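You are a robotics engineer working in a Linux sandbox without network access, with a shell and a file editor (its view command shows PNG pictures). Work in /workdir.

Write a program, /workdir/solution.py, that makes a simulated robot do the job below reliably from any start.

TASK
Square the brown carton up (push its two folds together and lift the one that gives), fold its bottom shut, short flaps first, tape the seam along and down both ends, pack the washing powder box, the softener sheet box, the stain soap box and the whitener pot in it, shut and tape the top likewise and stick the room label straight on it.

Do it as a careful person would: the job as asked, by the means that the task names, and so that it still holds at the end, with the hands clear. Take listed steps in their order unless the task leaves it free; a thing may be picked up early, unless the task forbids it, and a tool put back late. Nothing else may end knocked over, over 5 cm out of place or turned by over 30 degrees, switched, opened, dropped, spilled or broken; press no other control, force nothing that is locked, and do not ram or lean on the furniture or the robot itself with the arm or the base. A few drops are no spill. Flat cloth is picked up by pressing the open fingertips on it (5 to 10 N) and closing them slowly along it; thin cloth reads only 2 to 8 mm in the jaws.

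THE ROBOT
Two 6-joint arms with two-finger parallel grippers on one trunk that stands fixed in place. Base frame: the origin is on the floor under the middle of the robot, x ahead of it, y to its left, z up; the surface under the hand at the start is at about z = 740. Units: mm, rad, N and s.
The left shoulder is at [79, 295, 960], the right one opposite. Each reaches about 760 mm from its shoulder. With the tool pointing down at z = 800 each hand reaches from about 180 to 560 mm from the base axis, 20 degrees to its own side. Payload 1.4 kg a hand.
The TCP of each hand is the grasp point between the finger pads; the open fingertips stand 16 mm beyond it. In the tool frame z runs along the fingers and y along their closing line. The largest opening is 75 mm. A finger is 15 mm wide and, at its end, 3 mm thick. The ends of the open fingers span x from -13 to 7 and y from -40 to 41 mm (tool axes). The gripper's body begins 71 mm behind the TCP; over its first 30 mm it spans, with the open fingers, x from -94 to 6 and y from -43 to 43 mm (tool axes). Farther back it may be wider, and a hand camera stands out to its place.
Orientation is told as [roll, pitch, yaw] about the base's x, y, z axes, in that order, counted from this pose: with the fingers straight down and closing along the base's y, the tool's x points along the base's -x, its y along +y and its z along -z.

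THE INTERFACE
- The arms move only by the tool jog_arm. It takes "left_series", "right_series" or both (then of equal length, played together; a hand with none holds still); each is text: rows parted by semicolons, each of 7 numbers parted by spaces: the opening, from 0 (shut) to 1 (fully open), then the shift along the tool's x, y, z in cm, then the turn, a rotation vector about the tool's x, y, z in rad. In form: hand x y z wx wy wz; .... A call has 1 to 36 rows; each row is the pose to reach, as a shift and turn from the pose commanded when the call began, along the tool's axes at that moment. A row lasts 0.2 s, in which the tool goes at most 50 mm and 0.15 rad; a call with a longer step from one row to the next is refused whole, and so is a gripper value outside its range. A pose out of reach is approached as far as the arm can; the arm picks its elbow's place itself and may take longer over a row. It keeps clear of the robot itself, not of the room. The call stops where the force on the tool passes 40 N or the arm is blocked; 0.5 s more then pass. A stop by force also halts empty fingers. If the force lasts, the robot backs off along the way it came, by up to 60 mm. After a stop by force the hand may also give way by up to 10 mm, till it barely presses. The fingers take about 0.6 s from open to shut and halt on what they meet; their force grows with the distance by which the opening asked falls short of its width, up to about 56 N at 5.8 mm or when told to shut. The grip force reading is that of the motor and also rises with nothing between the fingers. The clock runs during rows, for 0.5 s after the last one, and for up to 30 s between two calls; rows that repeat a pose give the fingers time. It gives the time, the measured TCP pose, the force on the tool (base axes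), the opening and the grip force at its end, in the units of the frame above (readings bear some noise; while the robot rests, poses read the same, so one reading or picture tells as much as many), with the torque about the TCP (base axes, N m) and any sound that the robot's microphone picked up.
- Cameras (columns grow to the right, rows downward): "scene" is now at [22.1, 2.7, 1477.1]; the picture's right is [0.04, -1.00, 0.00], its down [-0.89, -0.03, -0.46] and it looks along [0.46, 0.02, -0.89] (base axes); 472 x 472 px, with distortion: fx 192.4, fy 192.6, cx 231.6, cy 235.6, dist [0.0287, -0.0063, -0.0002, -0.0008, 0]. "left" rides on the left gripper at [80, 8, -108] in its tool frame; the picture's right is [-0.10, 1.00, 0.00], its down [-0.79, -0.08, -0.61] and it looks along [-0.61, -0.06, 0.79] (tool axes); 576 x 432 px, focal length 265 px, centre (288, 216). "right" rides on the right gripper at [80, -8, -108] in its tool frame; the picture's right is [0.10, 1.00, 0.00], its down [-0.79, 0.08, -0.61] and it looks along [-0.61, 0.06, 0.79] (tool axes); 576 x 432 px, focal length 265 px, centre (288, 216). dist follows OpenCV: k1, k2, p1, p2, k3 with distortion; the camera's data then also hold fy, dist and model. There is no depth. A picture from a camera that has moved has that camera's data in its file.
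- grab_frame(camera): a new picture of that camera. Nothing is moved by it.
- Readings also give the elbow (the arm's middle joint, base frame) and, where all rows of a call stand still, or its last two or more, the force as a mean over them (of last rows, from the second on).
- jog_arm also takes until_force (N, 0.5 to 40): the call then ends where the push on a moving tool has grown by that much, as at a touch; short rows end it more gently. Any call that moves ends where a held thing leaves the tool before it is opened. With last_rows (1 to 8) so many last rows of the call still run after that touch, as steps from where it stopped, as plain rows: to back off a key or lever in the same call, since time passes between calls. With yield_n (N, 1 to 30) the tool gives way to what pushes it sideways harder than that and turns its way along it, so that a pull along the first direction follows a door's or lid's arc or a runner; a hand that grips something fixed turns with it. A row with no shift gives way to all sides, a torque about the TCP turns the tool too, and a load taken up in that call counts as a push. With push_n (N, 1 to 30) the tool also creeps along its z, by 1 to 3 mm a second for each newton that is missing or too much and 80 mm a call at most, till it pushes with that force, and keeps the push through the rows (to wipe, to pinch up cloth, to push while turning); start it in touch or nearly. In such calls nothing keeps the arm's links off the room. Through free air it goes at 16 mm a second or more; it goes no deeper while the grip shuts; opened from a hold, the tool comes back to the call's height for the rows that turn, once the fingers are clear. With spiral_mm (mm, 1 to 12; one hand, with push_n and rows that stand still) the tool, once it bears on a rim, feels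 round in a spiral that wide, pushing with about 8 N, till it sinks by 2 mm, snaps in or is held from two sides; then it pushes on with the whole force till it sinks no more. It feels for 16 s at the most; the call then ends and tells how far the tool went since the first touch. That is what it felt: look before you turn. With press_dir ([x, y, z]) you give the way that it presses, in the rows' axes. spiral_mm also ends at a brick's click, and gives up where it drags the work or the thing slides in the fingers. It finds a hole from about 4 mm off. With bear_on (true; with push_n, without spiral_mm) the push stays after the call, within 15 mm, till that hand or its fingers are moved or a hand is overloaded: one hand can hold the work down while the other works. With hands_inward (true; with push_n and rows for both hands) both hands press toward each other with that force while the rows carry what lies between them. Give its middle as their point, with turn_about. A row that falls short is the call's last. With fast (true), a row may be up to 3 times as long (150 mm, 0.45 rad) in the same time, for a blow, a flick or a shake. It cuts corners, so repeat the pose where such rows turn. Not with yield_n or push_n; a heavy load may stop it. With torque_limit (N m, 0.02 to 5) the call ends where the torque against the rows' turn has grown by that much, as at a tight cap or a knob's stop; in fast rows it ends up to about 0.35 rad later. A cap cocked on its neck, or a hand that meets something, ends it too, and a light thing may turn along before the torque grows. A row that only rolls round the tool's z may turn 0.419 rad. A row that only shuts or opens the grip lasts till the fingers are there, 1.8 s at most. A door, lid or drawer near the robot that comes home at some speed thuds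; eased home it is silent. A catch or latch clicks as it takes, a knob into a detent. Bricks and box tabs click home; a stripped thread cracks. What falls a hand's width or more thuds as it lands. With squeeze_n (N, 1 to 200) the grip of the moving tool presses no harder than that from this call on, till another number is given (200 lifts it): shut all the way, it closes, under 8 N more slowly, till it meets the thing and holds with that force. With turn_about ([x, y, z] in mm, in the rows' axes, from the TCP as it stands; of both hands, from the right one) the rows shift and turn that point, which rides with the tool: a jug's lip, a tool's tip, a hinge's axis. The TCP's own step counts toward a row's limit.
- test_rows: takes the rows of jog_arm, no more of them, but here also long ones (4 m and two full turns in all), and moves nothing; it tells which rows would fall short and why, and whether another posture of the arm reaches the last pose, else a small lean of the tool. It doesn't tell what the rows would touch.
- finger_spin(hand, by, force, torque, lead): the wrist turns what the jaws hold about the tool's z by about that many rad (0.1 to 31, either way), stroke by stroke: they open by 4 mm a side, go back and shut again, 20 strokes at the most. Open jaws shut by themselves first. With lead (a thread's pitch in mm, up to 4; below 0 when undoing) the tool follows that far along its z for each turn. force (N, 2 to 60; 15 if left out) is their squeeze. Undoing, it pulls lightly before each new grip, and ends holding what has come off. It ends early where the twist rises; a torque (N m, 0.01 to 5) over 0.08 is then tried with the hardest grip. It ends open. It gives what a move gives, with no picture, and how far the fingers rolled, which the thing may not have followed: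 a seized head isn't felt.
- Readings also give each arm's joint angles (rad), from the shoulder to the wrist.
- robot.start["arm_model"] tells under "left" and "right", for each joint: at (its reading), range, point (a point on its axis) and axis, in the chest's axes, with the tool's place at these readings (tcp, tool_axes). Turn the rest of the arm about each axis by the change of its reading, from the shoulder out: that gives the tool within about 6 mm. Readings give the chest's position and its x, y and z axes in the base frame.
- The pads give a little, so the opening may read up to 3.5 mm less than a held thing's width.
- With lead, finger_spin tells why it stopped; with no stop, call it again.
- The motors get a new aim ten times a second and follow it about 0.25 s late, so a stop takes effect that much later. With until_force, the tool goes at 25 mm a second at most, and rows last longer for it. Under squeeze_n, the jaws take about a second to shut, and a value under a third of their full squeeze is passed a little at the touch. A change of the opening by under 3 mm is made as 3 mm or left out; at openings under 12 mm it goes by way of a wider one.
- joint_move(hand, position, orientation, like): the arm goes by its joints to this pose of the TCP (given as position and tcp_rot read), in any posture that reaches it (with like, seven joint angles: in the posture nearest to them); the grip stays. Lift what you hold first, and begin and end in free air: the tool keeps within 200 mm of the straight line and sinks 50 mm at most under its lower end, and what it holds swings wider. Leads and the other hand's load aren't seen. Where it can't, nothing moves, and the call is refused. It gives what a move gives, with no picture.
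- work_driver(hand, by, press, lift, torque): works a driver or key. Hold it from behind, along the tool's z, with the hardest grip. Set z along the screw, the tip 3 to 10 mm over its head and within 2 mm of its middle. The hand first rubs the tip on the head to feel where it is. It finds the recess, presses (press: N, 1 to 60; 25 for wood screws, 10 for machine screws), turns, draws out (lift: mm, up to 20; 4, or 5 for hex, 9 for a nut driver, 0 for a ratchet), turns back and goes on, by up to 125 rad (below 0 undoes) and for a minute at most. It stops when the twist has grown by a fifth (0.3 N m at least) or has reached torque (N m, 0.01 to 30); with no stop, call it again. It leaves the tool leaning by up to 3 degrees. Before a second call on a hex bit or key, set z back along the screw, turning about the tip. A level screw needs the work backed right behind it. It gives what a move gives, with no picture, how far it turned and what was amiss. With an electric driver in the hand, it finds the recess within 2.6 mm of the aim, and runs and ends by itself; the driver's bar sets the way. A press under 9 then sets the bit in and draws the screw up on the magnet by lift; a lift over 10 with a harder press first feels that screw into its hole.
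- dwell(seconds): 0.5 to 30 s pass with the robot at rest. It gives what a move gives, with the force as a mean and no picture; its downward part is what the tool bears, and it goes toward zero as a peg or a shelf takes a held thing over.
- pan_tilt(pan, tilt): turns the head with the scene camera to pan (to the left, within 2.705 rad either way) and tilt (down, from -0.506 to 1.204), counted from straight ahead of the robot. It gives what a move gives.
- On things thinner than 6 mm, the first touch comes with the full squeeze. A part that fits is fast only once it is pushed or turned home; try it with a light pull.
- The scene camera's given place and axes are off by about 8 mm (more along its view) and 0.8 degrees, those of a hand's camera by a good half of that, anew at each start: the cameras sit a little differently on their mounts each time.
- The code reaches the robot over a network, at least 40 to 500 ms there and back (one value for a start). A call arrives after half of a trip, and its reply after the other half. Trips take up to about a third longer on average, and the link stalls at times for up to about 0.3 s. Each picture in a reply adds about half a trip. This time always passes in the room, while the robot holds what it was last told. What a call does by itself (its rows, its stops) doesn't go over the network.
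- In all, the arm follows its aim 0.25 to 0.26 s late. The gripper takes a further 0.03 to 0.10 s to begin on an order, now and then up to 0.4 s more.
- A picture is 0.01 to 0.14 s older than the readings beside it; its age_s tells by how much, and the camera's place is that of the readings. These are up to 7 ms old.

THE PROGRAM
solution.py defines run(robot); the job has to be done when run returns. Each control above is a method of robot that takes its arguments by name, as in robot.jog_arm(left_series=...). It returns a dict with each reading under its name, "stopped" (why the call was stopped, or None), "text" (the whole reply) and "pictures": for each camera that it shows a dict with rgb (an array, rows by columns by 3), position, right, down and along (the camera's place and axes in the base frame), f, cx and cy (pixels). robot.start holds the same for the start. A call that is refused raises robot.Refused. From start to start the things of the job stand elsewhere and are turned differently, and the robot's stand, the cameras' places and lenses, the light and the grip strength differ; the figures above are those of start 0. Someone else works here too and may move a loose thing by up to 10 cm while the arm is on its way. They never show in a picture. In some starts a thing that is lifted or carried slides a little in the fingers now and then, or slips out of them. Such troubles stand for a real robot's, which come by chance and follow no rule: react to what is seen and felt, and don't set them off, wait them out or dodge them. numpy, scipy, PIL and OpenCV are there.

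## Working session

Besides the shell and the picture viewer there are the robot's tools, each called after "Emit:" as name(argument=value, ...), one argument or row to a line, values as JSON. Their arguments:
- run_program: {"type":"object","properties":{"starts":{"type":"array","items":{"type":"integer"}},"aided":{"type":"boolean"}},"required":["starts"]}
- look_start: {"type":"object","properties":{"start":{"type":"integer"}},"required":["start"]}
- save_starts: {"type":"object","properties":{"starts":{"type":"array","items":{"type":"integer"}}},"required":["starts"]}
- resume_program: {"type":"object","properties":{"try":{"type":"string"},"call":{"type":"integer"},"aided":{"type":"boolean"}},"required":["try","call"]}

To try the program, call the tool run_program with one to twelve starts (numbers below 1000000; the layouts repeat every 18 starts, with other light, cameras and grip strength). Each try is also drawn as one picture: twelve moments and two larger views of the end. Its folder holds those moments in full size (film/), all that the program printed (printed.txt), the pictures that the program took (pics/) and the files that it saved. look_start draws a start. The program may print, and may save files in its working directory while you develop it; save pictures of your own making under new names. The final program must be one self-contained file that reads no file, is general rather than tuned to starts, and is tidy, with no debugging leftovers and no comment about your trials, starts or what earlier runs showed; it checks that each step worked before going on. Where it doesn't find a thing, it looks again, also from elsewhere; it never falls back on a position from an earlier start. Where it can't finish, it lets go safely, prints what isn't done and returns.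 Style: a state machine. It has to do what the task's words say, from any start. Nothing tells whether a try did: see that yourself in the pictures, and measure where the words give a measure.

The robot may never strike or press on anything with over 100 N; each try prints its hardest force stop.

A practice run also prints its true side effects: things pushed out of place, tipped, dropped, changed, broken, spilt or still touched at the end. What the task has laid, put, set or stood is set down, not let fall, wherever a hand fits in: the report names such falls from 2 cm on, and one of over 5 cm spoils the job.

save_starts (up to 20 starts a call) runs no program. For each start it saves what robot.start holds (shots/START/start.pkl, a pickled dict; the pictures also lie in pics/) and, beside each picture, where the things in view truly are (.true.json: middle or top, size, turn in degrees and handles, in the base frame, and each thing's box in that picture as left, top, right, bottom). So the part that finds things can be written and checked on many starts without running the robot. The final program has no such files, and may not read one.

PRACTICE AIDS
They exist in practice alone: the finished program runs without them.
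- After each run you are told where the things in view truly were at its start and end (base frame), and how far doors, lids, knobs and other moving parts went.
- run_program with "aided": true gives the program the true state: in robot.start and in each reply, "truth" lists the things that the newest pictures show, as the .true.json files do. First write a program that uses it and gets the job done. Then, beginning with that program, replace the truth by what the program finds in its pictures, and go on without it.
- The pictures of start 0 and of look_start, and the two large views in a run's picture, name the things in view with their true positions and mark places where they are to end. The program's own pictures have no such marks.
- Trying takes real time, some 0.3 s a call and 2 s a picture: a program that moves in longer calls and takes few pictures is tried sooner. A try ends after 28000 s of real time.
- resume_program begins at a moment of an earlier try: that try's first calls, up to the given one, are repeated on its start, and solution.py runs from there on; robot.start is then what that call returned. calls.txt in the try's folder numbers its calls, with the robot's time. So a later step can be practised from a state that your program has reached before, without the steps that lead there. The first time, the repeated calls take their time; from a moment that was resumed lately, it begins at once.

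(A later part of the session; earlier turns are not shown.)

```bash
cd /workdir && wc src/*.py && cat src/a_core.py src/c_rig.py
```

```text
  301  1498 10876 src/a_core.py
  380  2165 16729 src/b_see.py
  224  1230 11187 src/c_rig.py
  470  3023 25600 src/d_job.py
  250  1285 11800 src/e_tape.py
   80   492  4208 src/f_turn.py
  147   883  8016 src/g_pack.py
    6    13   101 src/z_run.py
 1858 10589 88517 total
"""Square, fold, tape, pack, shut, tape and label a carton with two arms.

Lengths are in mm, forces in N, joint angles in rad and all other angles in degrees.
"""
import copy
import itertools
from collections import Counter
from dataclasses import dataclass, field, replace

import cv2
import numpy as np
from scipy.ndimage import gaussian_filter1d, map_coordinates


class Trouble(Exception):
    """A step did not do what it should."""


# ---------------------------------------------------------------- geometry

def vec(*values):
    return np.array(values, float)


def unit(v):
    return np.asarray(v, float) / np.linalg.norm(v)


def norm(v):
    return float(np.linalg.norm(v))


def ramp(value, start, end):
    """0 up to start, 1 from end on, linear between."""
    return min(1.0, max(0.0, (value - start) / (end - start)))


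def wrap(degrees, period=360):
    return (degrees + period / 2) % period - period / 2


def cos(degrees):
    return np.cos(np.radians(degrees))


def sin(degrees):
    return np.sin(np.radians(degrees))


def heading(v):
    return float(np.degrees(np.arctan2(v[1], v[0])))


def rx(a):
    c, s = cos(a), sin(a)
    return np.array([[1, 0, 0], [0, c, -s], [0, s, c]])


def ry(a):
    c, s = cos(a), sin(a)
    return np.array([[c, 0, s], [0, 1, 0], [-s, 0, c]])


def rz(a):
    c, s = cos(a), sin(a)
    return np.array([[c, -s, 0], [s, c, 0], [0, 0, 1]])


def from_rotvec(w):
    return cv2.Rodrigues(np.asarray(w, float))[0]


def to_rotvec(R):
    return cv2.Rodrigues(np.ascontiguousarray(R))[0].ravel()


def frame(z, x):
    """Axes with the given z and an x as near to the given one as can be."""
    z = unit(z)
    x = unit(x - z * (x @ z))
    return np.column_stack([x, np.cross(z, x), z])


def grid(*axes):
    return np.array(list(itertools.product(*axes)), float)


EX, EY, UP = np.eye(3)
LEVEL = np.eye(3)
DOWN = np.diag([-1.0, 1.0, -1.0])
TABLE = 740.0


def tool(roll=0, pitch=0, yaw=0):
    return rz(yaw) @ ry(pitch) @ rx(roll) @ DOWN


def pointing(azimuth, dip, roll=0):
    """Tool axes with the fingers towards azimuth and dip below level; roll 0 has the camera below."""
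    return rz(azimuth) @ ry(dip - 90) @ DOWN @ rz(roll)


# ---------------------------------------------------------------- arms

JOINT_LOW = vec(-2.58, -1.535, 0.035, -1.535, 0.035, -2.059)
JOINT_HIGH = vec(3.019, 2.059, 3.054, 1.535, 3.106, 2.059)
STIFFNESS = vec(80, 80, 80, 11, 11, 11)
FRICTION = vec(7, 17, 18, 18, 17, 19) / 1000
PLAY = vec(3, 1, 0, 0, 2, 2.7) / 1000
UPPER_ARM, FOREARM, FOREARM_RISE, WRIST_DROP = 264, 245, 60, 74
WRIST_TO_TCP = vec(44, 0, 166.3)
TIP = vec(0, 0, 16)
OPEN, CLOSED, PINCH = 75.0, 1.5, 0.0


def finger(gap, side=1):
    """The end of one finger's pad in the tool frame."""
    return vec(0, side * gap / 2, 16)


def chain(side, q):
    """The joints' places and axes, the TCP and the tool's axes at joint angles q."""
    a = np.degrees(q)
    swing = rz(-side * a[0])
    base = vec(60, 300 * side, 960)
    shoulder = base + 20 * swing[:, 0]
    elbow = shoulder + swing @ ry(a[1]) @ vec(0, 0, UPPER_ARM)
    fore = elbow + swing @ ry(a[1] + a[2] - 90) @ vec(FOREARM, 0, FOREARM_RISE)
    link = swing @ ry(a[1] + a[2] + a[3] - 180)
    wrist = fore - WRIST_DROP * link[:, 2]
    hand = link @ rx(side * (a[4] - 90))
    R = hand @ rz(side * a[5]) @ DOWN
    places = np.array([base, shoulder, elbow, fore, wrist, wrist])
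    axes = np.array([-side * UP, swing[:, 1], swing[:, 1], swing[:, 1], side * link[:, 0], side * hand[:, 2]])
    return places, axes, wrist + R @ WRIST_TO_TCP, R


def joints_for(side, p, R):
    """Joint angles for a tool pose, and how far they stay from their limits."""
    wrist = p - R @ WRIST_TO_TCP - vec(60, 300 * side, 960)
    swing = heading(wrist)
    local = rz(-swing) @ R
    tilt = np.arcsin(np.clip(local[1, 2], -1, 1))
    pitch = np.arctan2(-local[0, 2], -local[2, 2])
    rest = (ry(np.degrees(pitch)) @ rx(np.degrees(tilt))).T @ local @ DOWN
    out = np.hypot(wrist[0], wrist[1]) - 20 + WRIST_DROP * np.sin(pitch)
    up = wrist[2] + WRIST_DROP * np.cos(pitch)
    span, lower = np.hypot(out, up), np.hypot(FOREARM, FOREARM_RISE)
    bend = np.arccos(np.clip((span ** 2 - UPPER_ARM ** 2 - lower ** 2) / (2 * UPPER_ARM * lower), -1, 1))
    shoulder = np.arctan2(out, up) - np.arctan2(lower * np.sin(bend), UPPER_ARM + lower * np.cos(bend))
    elbow = bend - np.arctan2(FOREARM, FOREARM_RISE)
    q = vec(-side * np.radians(swing), shoulder, elbow + np.pi / 2, pitch - shoulder - elbow + np.pi / 2,
            side * tilt + np.pi / 2, side * np.arctan2(rest[1, 0], rest[0, 0]))
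    return q, min((q - JOINT_LOW).min(), (JOINT_HIGH - q).min(), (UPPER_ARM + lower - span) / 60)


@dataclass
class Aim:
    """A pose of the TCP, an opening (None keeps it) and the force and torque that the hand exerts."""
    p: np.ndarray
    R: np.ndarray
    gap: float = None
    load: np.ndarray = field(default_factory=lambda: np.zeros(6))

    def at(self, point):
        return self.p + self.R @ point

    def shifted(self, by, **changes):
        return replace(self, p=self.p + by, **changes)

    def slack(self, **changes):
        return replace(self, load=np.zeros(6), **changes)

    def carry(self, local):
        """A pose that is given in this one's frame."""
        return Aim(self.at(local.p), self.R @ local.R, local.gap)

    def inverse(self):
        return Aim(-self.p @ self.R, self.R.T)

    def towards(self, other, t):
        R = self.R @ from_rotvec(to_rotvec(self.R.T @ other.R) * t)
        return Aim(self.p + (other.p - self.p) * t, R, other.gap, self.load + (other.load - self.load) * t)


def put(place, R, gap=None, force=(0, 0, 0), point=TIP):
    """The aim that has a point of the tool at a place, pushing there with a force."""
    lever = R @ point
    return Aim(place - lever, R, gap, np.r_[force, np.cross(lever / 1000, force)])


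class Arm:
    """One arm: its calibration, and the commands that make its soft joints go where they should."""

    def __init__(self, name, side, reading):
        self.name, self.side = name, side
        self.offset, self.mount = np.zeros(6), np.zeros(6)
        self.friction = FRICTION.copy()
        self.way = np.zeros(6)
        self.extra = np.zeros(3)
        self.carry()
        self.read(reading)
        self.start_afresh(self.width)

    def carry(self, points=np.zeros((0, 3)), weight=0.0, weight_at=np.zeros(3), work_point=None):
        """Note what the hand holds, in the tool's frame."""
        self.carried, self.weight, self.weight_at, self.work_point = points, weight, weight_at, work_point

    def read(self, reading):
        self.q = np.delete(reading[self.name + '_joint angles'], 2)
        self.told = vec(*reading[self.name + '_position']), vec(*reading[self.name + '_tcp_rot'])
        self.width = reading[self.name + '_grip_width']
        self.force = vec(*reading[self.name + '_wrist_force'])

    def start_afresh(self, gap):
        """Take the pose that is read as the one that is commanded."""
        self.sent = self.told[0], tool(*np.degrees(self.told[1]))
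        self.aim = replace(self.now(), gap=gap)
        self.turned_at = self.q + self.offset

    def now(self):
        _, _, p, R = chain(self.side, self.q + self.offset - PLAY * self.way)
        return Aim(p, R, self.width)

    def command(self, aim):
        """The pose to ask for so that the hand truly gets to the aim, against load and friction."""
        q = joints_for(self.side, aim.p, aim.R)[0]
        places, axes, _, _ = chain(self.side, q)
        moments = (np.cross(aim.p - places, aim.load[:3]) / 1000 + aim.load[3:]
                   + np.cross(aim.at(self.weight_at) - places, self.weight * UP) / 1000)
        q = q + (axes * moments).sum(1) / STIFFNESS
        gone = q - self.turned_at
        moved = (gone * self.way > 0) | (np.abs(gone) > 0.003)
        self.way = np.where(moved, np.sign(gone), self.way)
        self.turned_at = np.where(moved, q, self.turned_at)
        q = q - self.offset + (0.9 * self.friction + PLAY) * self.way
        return chain(self.side, np.clip(q, JOINT_LOW + 0.005, JOINT_HIGH - 0.005))[2:]

    def camera(self):
        return vec(80, 8 * self.side, -108)

    def hand_parts(self, aim):
        """Convex sets of points that enclose the fingers, the body, the wrist and the camera."""
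        half = (self.width if aim.gap is None else aim.gap) / 2
        parts = [FINGER * (1, s, 1) + (0, s * half, 0) for s in (1, -1)]
        parts += [BODY, WRIST, CAMERA_BOX + self.camera()]
        if len(self.carried):
            parts.append(self.carried)
        return [aim.p + part @ aim.R.T for part in parts]

    def link_balls(self, aim):
        q = joints_for(self.side, aim.p, aim.R)[0]
        places = chain(self.side, q)[0]
        return np.vstack([np.column_stack([np.linspace(places[i], places[i + 1], 7), np.full(7, radius)])
                          for i, radius in ((1, 42), (2, 36), (3, 36))])

    def balls(self, aim):
        """The arm as balls: x, y, z and radius. The part at the shoulder is left out."""
        hand = np.vstack(self.hand_parts(aim))
        return np.vstack([self.link_balls(aim)[3:], np.column_stack([hand, np.zeros(len(hand))])])

    def room(self, aim, blocks):
        """How freely the arm holds an aim: the least of its clearances and joint margins, in mm."""
        balls = self.balls(aim)
        gaps = [(block.distance(balls[:, :3]) - balls[:, 3]).min() for block in blocks]
        return min([150 * joints_for(self.side, aim.p, aim.R)[1]] + gaps)


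FINGER = np.array([(x, y, z) for z in (16, 5, -12, -30, -55, -71) for k in [min(1, (16 - z) / 71)]
                   for x in (7, -3 - 27 * k, -13 - 52 * k) for y in (0, 3 + 22 * k)])
BODY = grid((-94, -44, 6), (-43, 0, 43), (-101, -86, -71))
WRIST = np.array([(-44 + 33 * cos(a), 33 * sin(a), z) for a in range(0, 360, 45) for z in (-120, -145, -170, -195)])
CAMERA_BOX = np.vstack([grid((-15, 15), (-15, 15), (-28, 0)) @ ry(-38).T, [(-25, 0, -10), (-50, 0, -17)]])


@dataclass
class Block:
    """A box that the arms keep away from."""
    centre: np.ndarray
    R: np.ndarray
    half: np.ndarray

    @staticmethod
    def between(low, high):
        low, high = vec(*low), vec(*high)
        return Block((low + high) / 2, LEVEL, (high - low) / 2)

    def distance(self, points):
        d = np.abs((points - self.centre) @ self.R) - self.half
        return np.linalg.norm(np.maximum(d, 0), axis=1) + np.minimum(d.max(1), 0)


PLATFORM = Block.between((-300, -430, 600), (152, 430, 892))
MAST = Block.between((-85, -35, 890), (5, 35, 1600))
TABLE_TOP = Block.between((0, -900, 600), (1200, 900, TABLE))
LOW_THINGS = Block.between((0, -900, 600), (1200, 900, TABLE + 75))


def ball_gap(a, b):
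    return (np.linalg.norm(a[:, None, :3] - b[None, :, :3], axis=2) - a[:, None, 3] - b[None, :, 3]).min()


# ---------------------------------------------------------------- the robot

ROW_SHIFT, ROW_TURN, ROWS_PER_CALL = 48.0, 0.145, 36
HEAD_TILT = 1.1
ARM_MARGIN = 35


class Rig:
    """Moves both arms in true coordinates and takes pictures with the true camera poses."""

    def __init__(self, robot):
        self.robot = robot
        self.left, self.right = Arm('left', 1, robot.start), Arm('right', -1, robot.start)
        self.arms = {'left': self.left, 'right': self.right}
        self.scene_error = np.zeros(6)
        self.whites = {}
        self.fixed = [PLATFORM, MAST]
        self.heard = Counter()
        self.unsure = set()
        self.settings = {}

    def call(self, control, **arguments):
        try:
            reply = getattr(self.robot, control)(**arguments)
        except self.robot.Refused as refusal:
            raise Trouble(f'{control} was refused: {refusal}')
        if 'left_position' in reply:
            for arm in self.arms.values():
                arm.read(reply)
        for line in reply['text'].split('\n'):
            if line.startswith('heard'):
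                self.heard.update(line.replace(',', ' ').split()[1:])
        return reply

    def wait(self, seconds):
        self.call('dwell', seconds=seconds)

    def move(self, pace=40, rows=1, hold=1, **aims):
        """Go straight from aim to aim, by at most pace mm a row and in at least so many rows for each."""
        aims = {name: way if isinstance(way, list) else [way] for name, way in aims.items()}
        last = {name: self.arms[name].aim for name in aims}
        for name in aims:
            self.arms[name].extra = np.zeros(3)
        steps = []
        for targets in zip(*aims.values()):
            targets = {name: replace(aim, gap=last[name].gap) if aim.gap is None else aim
                       for name, aim in zip(aims, targets)}
            count = max([rows] + [int(np.ceil(max(norm(aim.p - last[name].p) / pace,
                                                  norm(to_rotvec(last[name].R.T @ aim.R)) / 0.12)))
                                  for name, aim in targets.items()])
            steps += [{name: last[name].towards(aim, (k + 1) / count) for name, aim in targets.items()}
                      for k in range(count)]
            last = targets
        self.play(steps + steps[-1:] * hold)

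    def play(self, steps):
        """Send steps, each a dict of aims, as rows."""
        for step in steps:
            for name, aim in step.items():
                if joints_for(self.arms[name].side, aim.p, aim.R)[1] < -0.12:
                    raise Trouble(f'the {name} hand cannot reach {np.round(aim.p)}')
        for _ in range(8):
            steps = self.send(steps)
            if not steps:
                return
        raise Trouble('the arms keep stopping')

    def send(self, steps):
        """Play steps and give back those that are left after a harmless stop."""
        arms = [self.arms[name] for name in steps[0]]
        rows, last = [], [Aim(*arm.sent) for arm in arms]
        for index, step in enumerate(steps):
            poses = [Aim(*arm.command(step[arm.name]), step[arm.name].gap) for arm in arms]
            count = int(max(max(norm(b.p - a.p) / ROW_SHIFT, norm(to_rotvec(a.R.T @ b.R)) / ROW_TURN)
                            for a, b in zip(last, poses))) + 1
            rows += [(index, [a.towards(b, (k + 1) / count) for a, b in zip(last, poses)]) for k in range(count)]
            last = poses
        for first in range(0, len(rows), ROWS_PER_CALL):
            part = rows[first:first + ROWS_PER_CALL]
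            series = {}
            for i, arm in enumerate(arms):
                p, R = arm.sent
                series[arm.name + '_series'] = '; '.join(
                    ' '.join(f'{value:.5f}' for value in (min(1, poses[i].gap / OPEN), *((poses[i].p - p) @ R / 10),
                                                          *to_rotvec(R.T @ poses[i].R))) for _, poses in part)
            reply = self.call('jog_arm', **series, **self.settings)
            self.settings = {}
            for arm, pose in zip(arms, part[-1][1]):
                arm.sent, arm.aim = (pose.p, pose.R), steps[part[-1][0]][arm.name]
            if 'out of reach' in reply['text']:
                self.unsure.update(arm.name for arm in arms)
            if reply['stopped']:
                for arm in arms:
                    arm.start_afresh(arm.aim.gap)
                    self.unsure.add(arm.name)
                if 'left the tool' not in reply['text']:
                    raise Trouble(f'the arm was stopped: {reply["stopped"]}')
                row = int(reply['text'].split('stopped in row ')[1].split()[0].strip(':;,'))
                return steps[part[min(row, len(part)) - 1][0]:]
        return []

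    def grip(self, arm, force=200):
        """Shut a hand where it is, with no more than that force from now on."""
        self.settings = dict(squeeze_n=force)
        self.move(rows=6, **{arm.name: replace(arm.aim, gap=PINCH)})

    def track(self, point=TIP, rows=2, pressing=False, **aims):
        """Go to aims, making up for the distance by which a point of each hand has lagged; gives the worst lag.

        A hand that is pressing lags along its force for a good reason.
        """
        extras = {name: self.arms[name].extra for name in aims}
        self.move(rows=rows, hold=0, **{name: aim.shifted(extras[name]) for name, aim in aims.items()})
        worst = 0
        for name, aim in aims.items():
            arm, force = self.arms[name], aim.load[:3]
            spot = point if arm.work_point is None else arm.work_point
            lag = aim.at(spot) - arm.now().at(spot)
            if pressing and force.any():
                lag -= unit(force) * (lag @ unit(force))
            arm.extra = np.clip(extras[name] + 0.6 * lag, -30, 30)
            worst = max(worst, norm(lag))
        return worst

    def follow(self, repeats=0, point=TIP, rows=2, pressing=False, **aims):
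        """Track aims one after another, and the last one a few times more if the hands are not there."""
        stations = list(zip(*aims.values()))
        for index, targets in enumerate(stations + stations[-1:] * repeats):
            if self.track(point, rows, pressing, **dict(zip(aims, targets))) < 3 and index >= len(stations) - 1:
                break

    def resync(self, arm):
        """Make sure which pose the robot takes as commanded."""
        self.call('joint_move', hand=arm.name, position=arm.told[0].tolist(), orientation=arm.told[1].tolist(),
                  like=np.insert(arm.q, 2, 0).tolist())
        self.unsure.discard(arm.name)

    def route(self, arm, stations, count):
        """Aims along straight lines in joint angles."""
        angles = np.array([joints_for(arm.side, aim.p, aim.R)[0] for aim in stations])
        way = np.r_[0, np.cumsum(np.abs(np.diff(angles, axis=0) * (2.5, 2.5, 2, 1, 1, 1)).max(1) + 1e-6)]
        count = count or max(2, int(way[-1] / 0.11) + 1)
        return [Aim(*chain(arm.side, vec(*(np.interp(s, way, column) for column in angles.T)))[2:], stations[-1].gap)
                for s in np.linspace(0, way[-1], count + 1)[1:]]

    def plan(self, goals, blocks):
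        """Routes that keep clear of the blocks and of the other arm, and by how much they fall short of that."""
        blocks = self.fixed + blocks
        starts = {name: arm.aim.slack() for name, arm in self.arms.items()}

        def rooms(step):
            poses = {**starts, **step}
            apart = ball_gap(*(self.arms[name].balls(poses[name]) for name in poses)) - ARM_MARGIN
            return [apart] + [self.arms[name].room(aim, blocks) for name, aim in step.items()]

        needed = np.minimum(25, np.minimum(rooms({name: starts[name] for name in goals}), rooms(goals)) - 4)
        best = None
        for rise, fall, aside in ((0, 0, 0), (70, 0, 0), (0, 70, 0), (70, 70, 0), (60, 60, 110), (140, 140, 0),
                                  (120, 120, 200), (0, 120, 200), (120, 0, 200)):
            stations = {}
            for name, goal in goals.items():
                out = EY * self.arms[name].side * aside
                stations[name] = [starts[name], starts[name].shifted(UP * rise + out * (rise > 0)),
                                  goal.shifted(UP * fall + out * (fall > 0)), goal]
            count = max(len(self.route(self.arms[name], way, 0)) for name, way in stations.items())
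            routes = {name: self.route(self.arms[name], way, count) for name, way in stations.items()}
            spare = min((rooms(dict(zip(routes, step))) - needed).min() for step in zip(*routes.values()))
            if best is None or spare > best[0]:
                best = spare, routes
            if spare >= 0:
                break
        return best

    def travel(self, blocks, **goals):
        """Bring hands through free air to their goals."""
        for name in self.unsure & set(goals):
            arm = self.arms[name]
            arm.start_afresh(arm.aim.gap)
            self.resync(arm)
        spare, routes = self.plan(goals, blocks)
        if spare < -12 and len(goals) > 1:
            for name in sorted(goals, key=lambda n: -self.plan({n: goals[n]}, blocks)[0]):
                self.travel(blocks, **{name: goals[name]})
        elif spare < -20:
            raise Trouble(f'no free way for the {list(goals)[0]} hand')
        else:
            self.move(pace=45, **routes)

    def snap(self, camera):
        """A picture as the robot gives it, with the robot's own parts marked."""
        view = View(self.call('grab_frame', camera=camera)['pictures'][camera])
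        if camera == 'scene':
            seen = view.nudged(self.scene_error)
        else:
            arm = self.arms[camera]
            _, _, p, R = chain(arm.side, arm.q)
            view.angles = arm.q - PLAY * arm.way
            view.mounted = (view.position - p) @ R, R.T @ view.axes
            seen = self.hand_view(arm, view, arm.offset, arm.mount)
        solids = [grid(np.linspace(-100, 150, 6), np.linspace(-425, 425, 30), (860, 890))]
        for arm in self.arms.values():
            now = arm.now()
            solids += arm.hand_parts(now)[:4 if arm.name == camera else 5]
            for link in arm.link_balls(now).reshape(3, 7, 4)[:0 if arm.name == camera else 3]:
                solids.append((link[:, None, :3] + link[:, None, 3:] * grid(*[(-0.8, 0.8)] * 3)).reshape(-1, 3))
        seen.hide(solids, 2 if camera == 'scene' else 6)
        seen.white = self.whites.get(camera, seen.white)
        return seen

    @staticmethod
    def hand_view(arm, view, offset, mount):
        _, _, p, R = chain(arm.side, view.angles + offset)
        return view.posed(p + R @ view.mounted[0], R @ view.mounted[1]).nudged(mount)

    @staticmethod
    def looking(arm, target, R, distance, angle=17):
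        """The aim that shows a target to the hand's camera, clear of the fingers."""
        return put(target, R, OPEN, point=arm.camera() + distance * vec(-sin(angle), 0, cos(angle)))

    def parked(self, name):
        side = self.arms[name].side
        return Aim(vec(230, 480 * side, 1000), tool(0, 0, 40 * side))
```

```bash
cd /workdir && cat src/b_see.py
```

```text
# ---------------------------------------------------------------- pictures

# Colours are log(red / green) and log(blue / green), counted from the table's grey.
BROWN, RED, ORANGE = (0.21, -0.28), (0.78, -0.06), (0.56, -0.51)
BLUE, PINK, YELLOW, GREEN = (-0.4, 0.5), (0.45, 0.25), (0.17, -1.3), (-0.75, -0.52)
CARD_FACE, PRINTED = 'lit card', 'with white print'


class View:
    """A picture with its camera; hidden marks the pixels in which the robot sees itself."""

    def __init__(self, picture):
        self.rgb = picture['rgb'].astype(np.float32)
        self.position = vec(*picture['position'])
        self.axes = np.column_stack([picture['right'], picture['down'], picture['along']])
        self.focal = vec(picture['f'], picture.get('fy', picture['f']))
        self.middle = vec(picture['cx'], picture['cy'])
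        self.dist = vec(*picture.get('dist', np.zeros(5)))
        self.from_above = self.position[2] > 1400
        self.hidden = np.zeros(self.rgb.shape[:2], np.uint8)
        self.white = np.full(3, 150.0)
        self.shares = {}

    def posed(self, position, axes):
        view = copy.copy(self)
        view.position, view.axes = position, axes
        return view

    def nudged(self, by):
        """With the camera shifted (mm) and turned (mrad) along its own axes."""
        return self.posed(self.position + self.axes @ by[:3], self.axes @ from_rotvec(by[3:] / 1000))

    def depth(self, points):
        return (points - self.position) @ self.axes[:, 2]

    def project(self, points):
        local = (np.atleast_2d(points) - self.position) @ self.axes
        x, y = (local[:, :2] / np.maximum(local[:, 2:], 5)).T
        if self.dist.any():
            k1, k2, p1, p2, _ = self.dist
            r2 = np.minimum(x * x + y * y, 4)
            gain = 1 + k1 * r2 + k2 * r2 * r2
            x, y = (x * gain + 2 * p1 * x * y + p2 * (r2 + 2 * x * x),
                    y * gain + p1 * (r2 + 2 * y * y) + 2 * p2 * x * y)
        return self.middle + self.focal * np.column_stack([x, y])

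    def on_level(self, pixels, z):
        """Where the rays through these pixels meet the height z."""
        flat = ((np.atleast_2d(pixels) - self.middle) / self.focal).reshape(-1, 1, 2)
        flat = cv2.undistortPoints(flat, np.eye(3), self.dist).reshape(-1, 2)
        rays = np.column_stack([flat, np.ones(len(flat))]) @ self.axes.T
        return self.position + rays * (z - self.position[2]) / np.minimum(rays[:, 2:], -1e-3)

    def paint(self, faces):
        mask = np.zeros(self.hidden.shape, np.uint8)
        for face in faces:
            cv2.fillConvexPoly(mask, np.round(self.project(face) * 8).astype(np.int32), 1, shift=3)
        return mask

    def hide(self, solids, margin):
        for points in solids:
            points = points[self.depth(points) > 15]
            if len(points) > 2:
                cv2.fillConvexPoly(self.hidden, cv2.convexHull(self.project(points).astype(np.int32)), 1)
        self.hidden = cv2.dilate(self.hidden, np.ones((2 * margin + 1,) * 2, np.uint8))

    def sample(self, image, pixels, outside=0.0):
        return map_coordinates(image, [pixels[..., 1], pixels[..., 0]], order=1, cval=outside, output=np.float32)

    def sees(self, points):
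        return (self.sample(self.hidden, self.project(points), 1) < 0.01) & (self.depth(points) > 15)

    def table_colours(self):
        points = grid(range(230, 700, 10), range(-450, 450, 10), [TABLE])
        pixels = self.project(points[self.sees(points)]).astype(int)
        return self.rgb[pixels[:, 1], pixels[:, 0]]

    def chroma(self):
        logs = np.log(self.rgb / self.white.astype(np.float32) + 0.05)
        return logs[..., ::2] - logs[..., 1:2]

    def brightness(self):
        return (self.rgb / self.white.astype(np.float32)).mean(2)

    def light(self, points):
        return float(np.median(self.sample(self.brightness(), self.project(points))))

    def share(self, colour):
        """How much of a colour each pixel has, from 0 to about 1."""
        if colour not in self.shares:
            if colour == CARD_FACE:
                share = self.share(BROWN) * np.minimum(self.brightness(), 1)
            elif colour[0] == PRINTED:
                share = np.maximum(self.share(colour[1]), np.clip((self.brightness() - 1.05) / 0.35, 0, 1))
            else:
                chroma, strength = self.chroma(), norm(colour)
                along = chroma @ vec(*colour) / strength
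                across = np.abs(chroma @ vec(-colour[1], colour[0])) / strength
                share = np.clip(along / strength, 0, 1) * np.clip(2 - across / (0.04 + 0.25 * np.abs(along)), 0, 1)
                if colour == BROWN:
                    share *= np.clip(6.5 - 3 * along / strength, 0, 1)
            self.shares[colour] = share.astype(np.float32)
        return self.shares[colour]

    def patches(self, colour, z, least):
        """The patches of a colour that cover at least so many mm2 at height z, as points on that level."""
        mask = ((self.share(colour) > 0.6) & (self.hidden == 0)).astype(np.uint8)
        count, labels, stats, _ = cv2.connectedComponentsWithStats(mask, connectivity=4)
        found = []
        for label in np.nonzero(stats[1:, cv2.CC_STAT_AREA] >= 12)[0] + 1:
            points = self.on_level(np.argwhere(labels == label)[:, ::-1].astype(float), z)
            middle = points.mean(0)
            area = cv2.contourArea(cv2.convexHull(points[:, :2].astype(np.float32)))
            if area >= least and 120 < middle[0] < 800 and abs(middle[1]) < 650:
                found.append((area, points))
        return [points for _, points in sorted(found, key=lambda item: -item[0])]


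def table_grey(views):
    """The colour that the bare table has in these pictures of one camera."""
    colours = np.vstack([view.table_colours() for view in views])
    colours = colours[(colours.mean(1) > 80) & (colours.mean(1) < 225)]
    chroma = np.log(colours[:, ::2] + 1) - np.log(colours[:, 1:2] + 1)
    centre = vec(-0.06, 0.03)
    for radius in (0.2, 0.15, 0.08, 0.05, 0.04):
        near = np.linalg.norm(chroma - centre, axis=1) < radius
        centre = chroma[near].mean(0)
    return np.median(colours[near], axis=0)


class Edges:
    """Points on the outline of some faces, each paired with the nearest edge of a colour in the picture."""

    def __init__(self, view, faces, colour, reach):
        corners = view.project(np.vstack(faces))
        spots, first = [], 0
        for face in faces:
            for i in range(len(face)):
                a, b = first + i, first + (i + 1) % len(face)
                count = int(np.clip(norm(corners[b] - corners[a]) / 6, 1, 20))
                spots += [(a, b, (k + 0.5) / count) for k in range(count)]
            first += len(face)
        a, b, t = np.array(spots).T
        self.a, self.b, self.t = a.astype(int), b.astype(int), t[:, None]
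        pixels = self.pixels(view, faces)
        normal = (corners[self.b] - corners[self.a])[:, ::-1] * (1, -1)
        normal /= np.linalg.norm(normal, axis=1, keepdims=True) + 1e-9
        painted = view.paint(faces)
        ahead, behind = (view.sample(painted, pixels + s * normal, 1) for s in (2, -2))
        normal *= np.sign(behind - ahead)[:, None]
        keep = (np.minimum(ahead, behind) < 0.05) & (np.maximum(ahead, behind) > 0.5)
        keep &= view.sample(view.hidden, pixels, 1) < 0.01
        self.expected = int(keep.sum())

        steps = np.arange(-reach - 2, reach + 2.1, 0.5)
        lines = pixels[:, None] + steps[:, None] * normal[:, None]
        fall = -2 * gaussian_filter1d(view.sample(view.share(colour), lines), 2, axis=1, order=1)
        fall[view.sample(view.hidden, lines + 2 * normal[:, None], 1) > 0.01] = 0
        best = 3 + (fall * np.exp(-0.5 * (steps / reach) ** 2))[:, 3:-3].argmax(1)
        before, peak, after = (fall[np.arange(len(best)), best + k] for k in (-1, 0, 1))
        keep &= (peak > 0.07) & (peak >= before) & (peak >= after) & (before * after > 0)
        offset = steps[best] + 0.25 * (before - after) / np.minimum(before - 2 * peak + after, -1e-9)
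        self.a, self.b, self.t, self.normal = self.a[keep], self.b[keep], self.t[keep], normal[keep]
        self.found = (pixels + offset[:, None] * normal)[keep]

    def pixels(self, view, faces):
        corners = np.vstack(faces)
        return view.project(corners[self.a] * (1 - self.t) + corners[self.b] * self.t)

    def misses(self, view, faces):
        return ((self.pixels(view, faces) - self.found) * self.normal).sum(1)


@dataclass
class Fit:
    x: np.ndarray
    matched: int
    expected: int

    def good(self, share=0.6, least=25):
        return self.matched >= max(least, share * self.expected)


def fit_outlines(scene, guess, spread, reaches, also=None):
    """Fit parameters x so that the outlines of scene(x), a list of (view, faces, colour), lie on the edges seen.

    spread is how far x may be from the guess, reaches are the search widths (px) of the rounds, and also(x)
    may give further misses.
    """
    guess, spread = np.asarray(guess, float), np.asarray(spread, float)
    x = guess.copy()
    for reach in reaches:
        edges = [Edges(*item, reach) for item in scene(x)]

        def misses(values):
            parts = [e.misses(view, faces) for e, (view, faces, _) in zip(edges, scene(values))]
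            return np.concatenate(parts + ([also(values)] if also else []))

        now = misses(x)
        slopes = np.column_stack([(misses(x + step) - now) * 100 for step in np.diag(spread) / 100])
        step, noise = np.zeros(len(x)), max(1.2, reach / 4)
        for _ in range(6):
            weights = 1 / (1 + ((now + slopes @ step) / noise) ** 2) / noise ** 2
            step = -np.linalg.solve(slopes.T @ (weights[:, None] * slopes) + np.eye(len(x)),
                                    slopes.T @ (weights * now) + (x - guess) / spread)
        x = x + step * spread
    return Fit(x, int((np.abs(misses(x)) < 1.6).sum()), sum(e.expected for e in edges))


def best_overlap(scene, candidates):
    """The candidate whose faces cover most of their colour and least else."""
    def gain(x):
        total = 0.0
        for view, faces, colour in scene(x):
            inside = (view.paint(faces) > view.hidden)
            total += (view.share(colour)[inside] - 0.5).sum() / view.focal[0] ** 2
        return total
    return max(candidates, key=gain)


def fingertips(views):
    """The pixels of the two open fingertips, which stay dark in all pictures of one hand's camera."""
    brightest = np.max([view.rgb.mean(2) for view in views], axis=0)
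    tips = []
    for left in (175, 321):
        window = brightest[150:225, left:left + 80]
        dark = window < (np.percentile(window, 70) + np.percentile(window, 4)) / 2
        labels = cv2.connectedComponents(dark.astype(np.uint8))[1]
        rows, columns = np.nonzero(labels == np.bincount(labels[-1], dark[-1]).argmax())
        tips.append((left + columns[rows <= rows.min() + 3].mean(), 150 + rows.min()))
    return np.array(tips)


# ---------------------------------------------------------------- shapes

LONG, SHORT, HEIGHT, FLAP, CARD = 220.0, 150.0, 96.0, 75.0, 3.3
NEAR, FAR, RIGHT, LEFT = range(4)


def placed(faces, origin, R):
    return [origin + face @ R.T for face in faces]


def strip(half, y0, z0, y1, z1):
    return np.array([(-half, y0, z0), (half, y0, z0), (half, y1, z1), (-half, y1, z1)])


FLAT_TOP = [strip(120, 182.5, 7.5, 36, 12.5), strip(123.5, 36, 12.5, -184, 12.5)]


def flat_faces(x, y, yaw):
    """The upper side of the flat carton; its short wall lies on the left."""
    return placed(FLAT_TOP, vec(x, y, TABLE), rz(yaw))


def disc(centre, radius, z):
    return np.array([centre + (radius * cos(a), radius * sin(a), z) for a in range(0, 360, 15)])


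def oblong(x0, y0, x1, y1, z):
    return np.array([(x0, y0, z), (x1, y0, z), (x1, y1, z), (x0, y1, z)], float)


def prism(top, depth):
    bottom = top - depth * UP
    return [top, bottom] + [np.array([top[i - 1], top[i], bottom[i], bottom[i - 1]]) for i in range(len(top))]


# The gun's x runs from its handle towards its roller, its z across the tape.
ROLLER, HUB, GUN_LEVEL = vec(141.5, -50.5, 0), vec(35.5, 8.5, 0), TABLE + 29
GUN_FACES = {RED: [disc(HUB, 37, 23.5)] + prism(oblong(-152, -27.7, -27, -6.3, 17.5), 35),
             ORANGE: prism(disc(HUB, 54, 24), 48)}
GUN_POINTS = np.vstack([disc(centre, radius, z)[::2] for centre, radius in ((HUB, 54), (ROLLER, 12)) for z in (-29, 29)]
                       + [grid((-153, -93, -33), (-29, -5), (-17, 17))])


def gun_scene(views, gun):
    return [(view, placed(faces, gun.p, gun.R), colour) for view in views for colour, faces in GUN_FACES.items()]


def lying_gun(x, y, yaw):
    return Aim(vec(x, y, GUN_LEVEL), rz(yaw))


@dataclass(frozen=True)
class Good:
    """A thing to be packed: its length, width and height, and the y and z of its foot's place in the carton."""
    name: str
    colour: tuple
    size: tuple
    seat: tuple

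    @property
    def round(self):
        return self.size[0] == self.size[1]

    def faces(self, depth=None):
        """Its faces, from its middle; with a depth, only so much of it from the top down."""
        x, y, z = vec(*self.size) / 2
        return prism(disc(np.zeros(3), x, z) if self.round else oblong(-x, -y, x, y, z), depth or 2 * z)

    def coloured(self, pose):
        return placed(self.faces(9 if self.round else None), pose.p, pose.R)

    def lying(self, x, y, yaw):
        return Aim(vec(x, y, TABLE + 4 + self.size[2] / 2), rz(yaw))


GOODS = (Good('washing powder box', BLUE, (100, 52, 32), (35, 0)),
         Good('softener sheet box', PINK, (95, 50, 26), (-33, 0)),
         Good('stain soap box', YELLOW, (72, 46, 26), (35, 32)),
         Good('whitener pot', GREEN, (51, 51, 40), (-32, 26)))


@dataclass
class Carton:
    """The opened carton: x runs along its long walls, z along the tube, and the flaps count from straight."""
    centre: np.ndarray
    R: np.ndarray
    corner: float = 90.0
    upper: tuple = (0, 0, 0, 0)
    lower: tuple = (0, 0, 0, 0)

    @property
    def yaw(self):
        return heading(self.R[:, 1]) - 90

    def at(self, x, y, z):
        return self.centre + self.R @ vec(x, y, z)

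    def wall(self, index):
        """The middle of a wall, its outward normal and its half length along it, in the carton's axes."""
        along = vec(sin(self.corner), cos(self.corner), 0)
        sign = 1 if index in (FAR, LEFT) else -1
        if index in (NEAR, FAR):
            return sign * along * LONG / 2, sign * EX, EY * SHORT / 2
        return sign * EY * SHORT / 2, sign * np.cross(UP, along), along * LONG / 2

    def faces(self):
        faces = []
        for index in range(4):
            middle, normal, half = self.wall(index)
            rise = UP * HEIGHT / 2
            middle = middle + normal * CARD / 2
            faces.append(np.array([middle - half - rise, middle + half - rise, middle + half + rise,
                                   middle - half + rise]))
            for sign, angle in ((1, self.upper[index]), (-1, self.lower[index])):
                hinge = middle + sign * (rise + UP * CARD * sin(angle) * (index in (RIGHT, LEFT)))
                end = hinge + FLAP * (sign * UP * cos(angle) - normal * sin(angle))
                faces.append(np.array([hinge - half, hinge + half, end + half, end - half]))
        return placed(faces, self.centre, self.R)

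    def roof(self):
        """The level faces on top, which catch the light."""
        faces = self.faces()
        top = max(face[:, 2].max() for face in faces)
        return [face for face in faces if face[:, 2].min() > top - 28]

    def panels(self):
        blocks = []
        for a, b, _, d in self.faces():
            R = np.column_stack([unit(b - a), unit(d - a), unit(np.cross(b - a, d - a))])
            blocks.append(Block((b + d) / 2, R, vec(norm(b - a) / 2, norm(d - a) / 2, 1)))
        return blocks

    def bulk(self):
        points = (np.vstack(self.faces()) - self.centre) @ self.R
        low, high = points.min(0), points.max(0)
        return Block(self.centre + self.R @ (low + high) / 2, self.R, (high - low) / 2)

    def flap_point(self, index, inward, up, along=0):
        """A point given from the middle of an upper flap's hinge; along counts to the left or ahead."""
        middle, normal, half = self.wall(index)
        return self.at(*(middle - normal * (inward + CARD / 2) + UP * (HEIGHT / 2 + up) + unit(half) * along))

    def flap_push(self, index, inward, up):
        """The direction that turns an upper flap shut at that point."""
        return self.R @ unit(-self.wall(index)[1] * up - UP * inward)
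```

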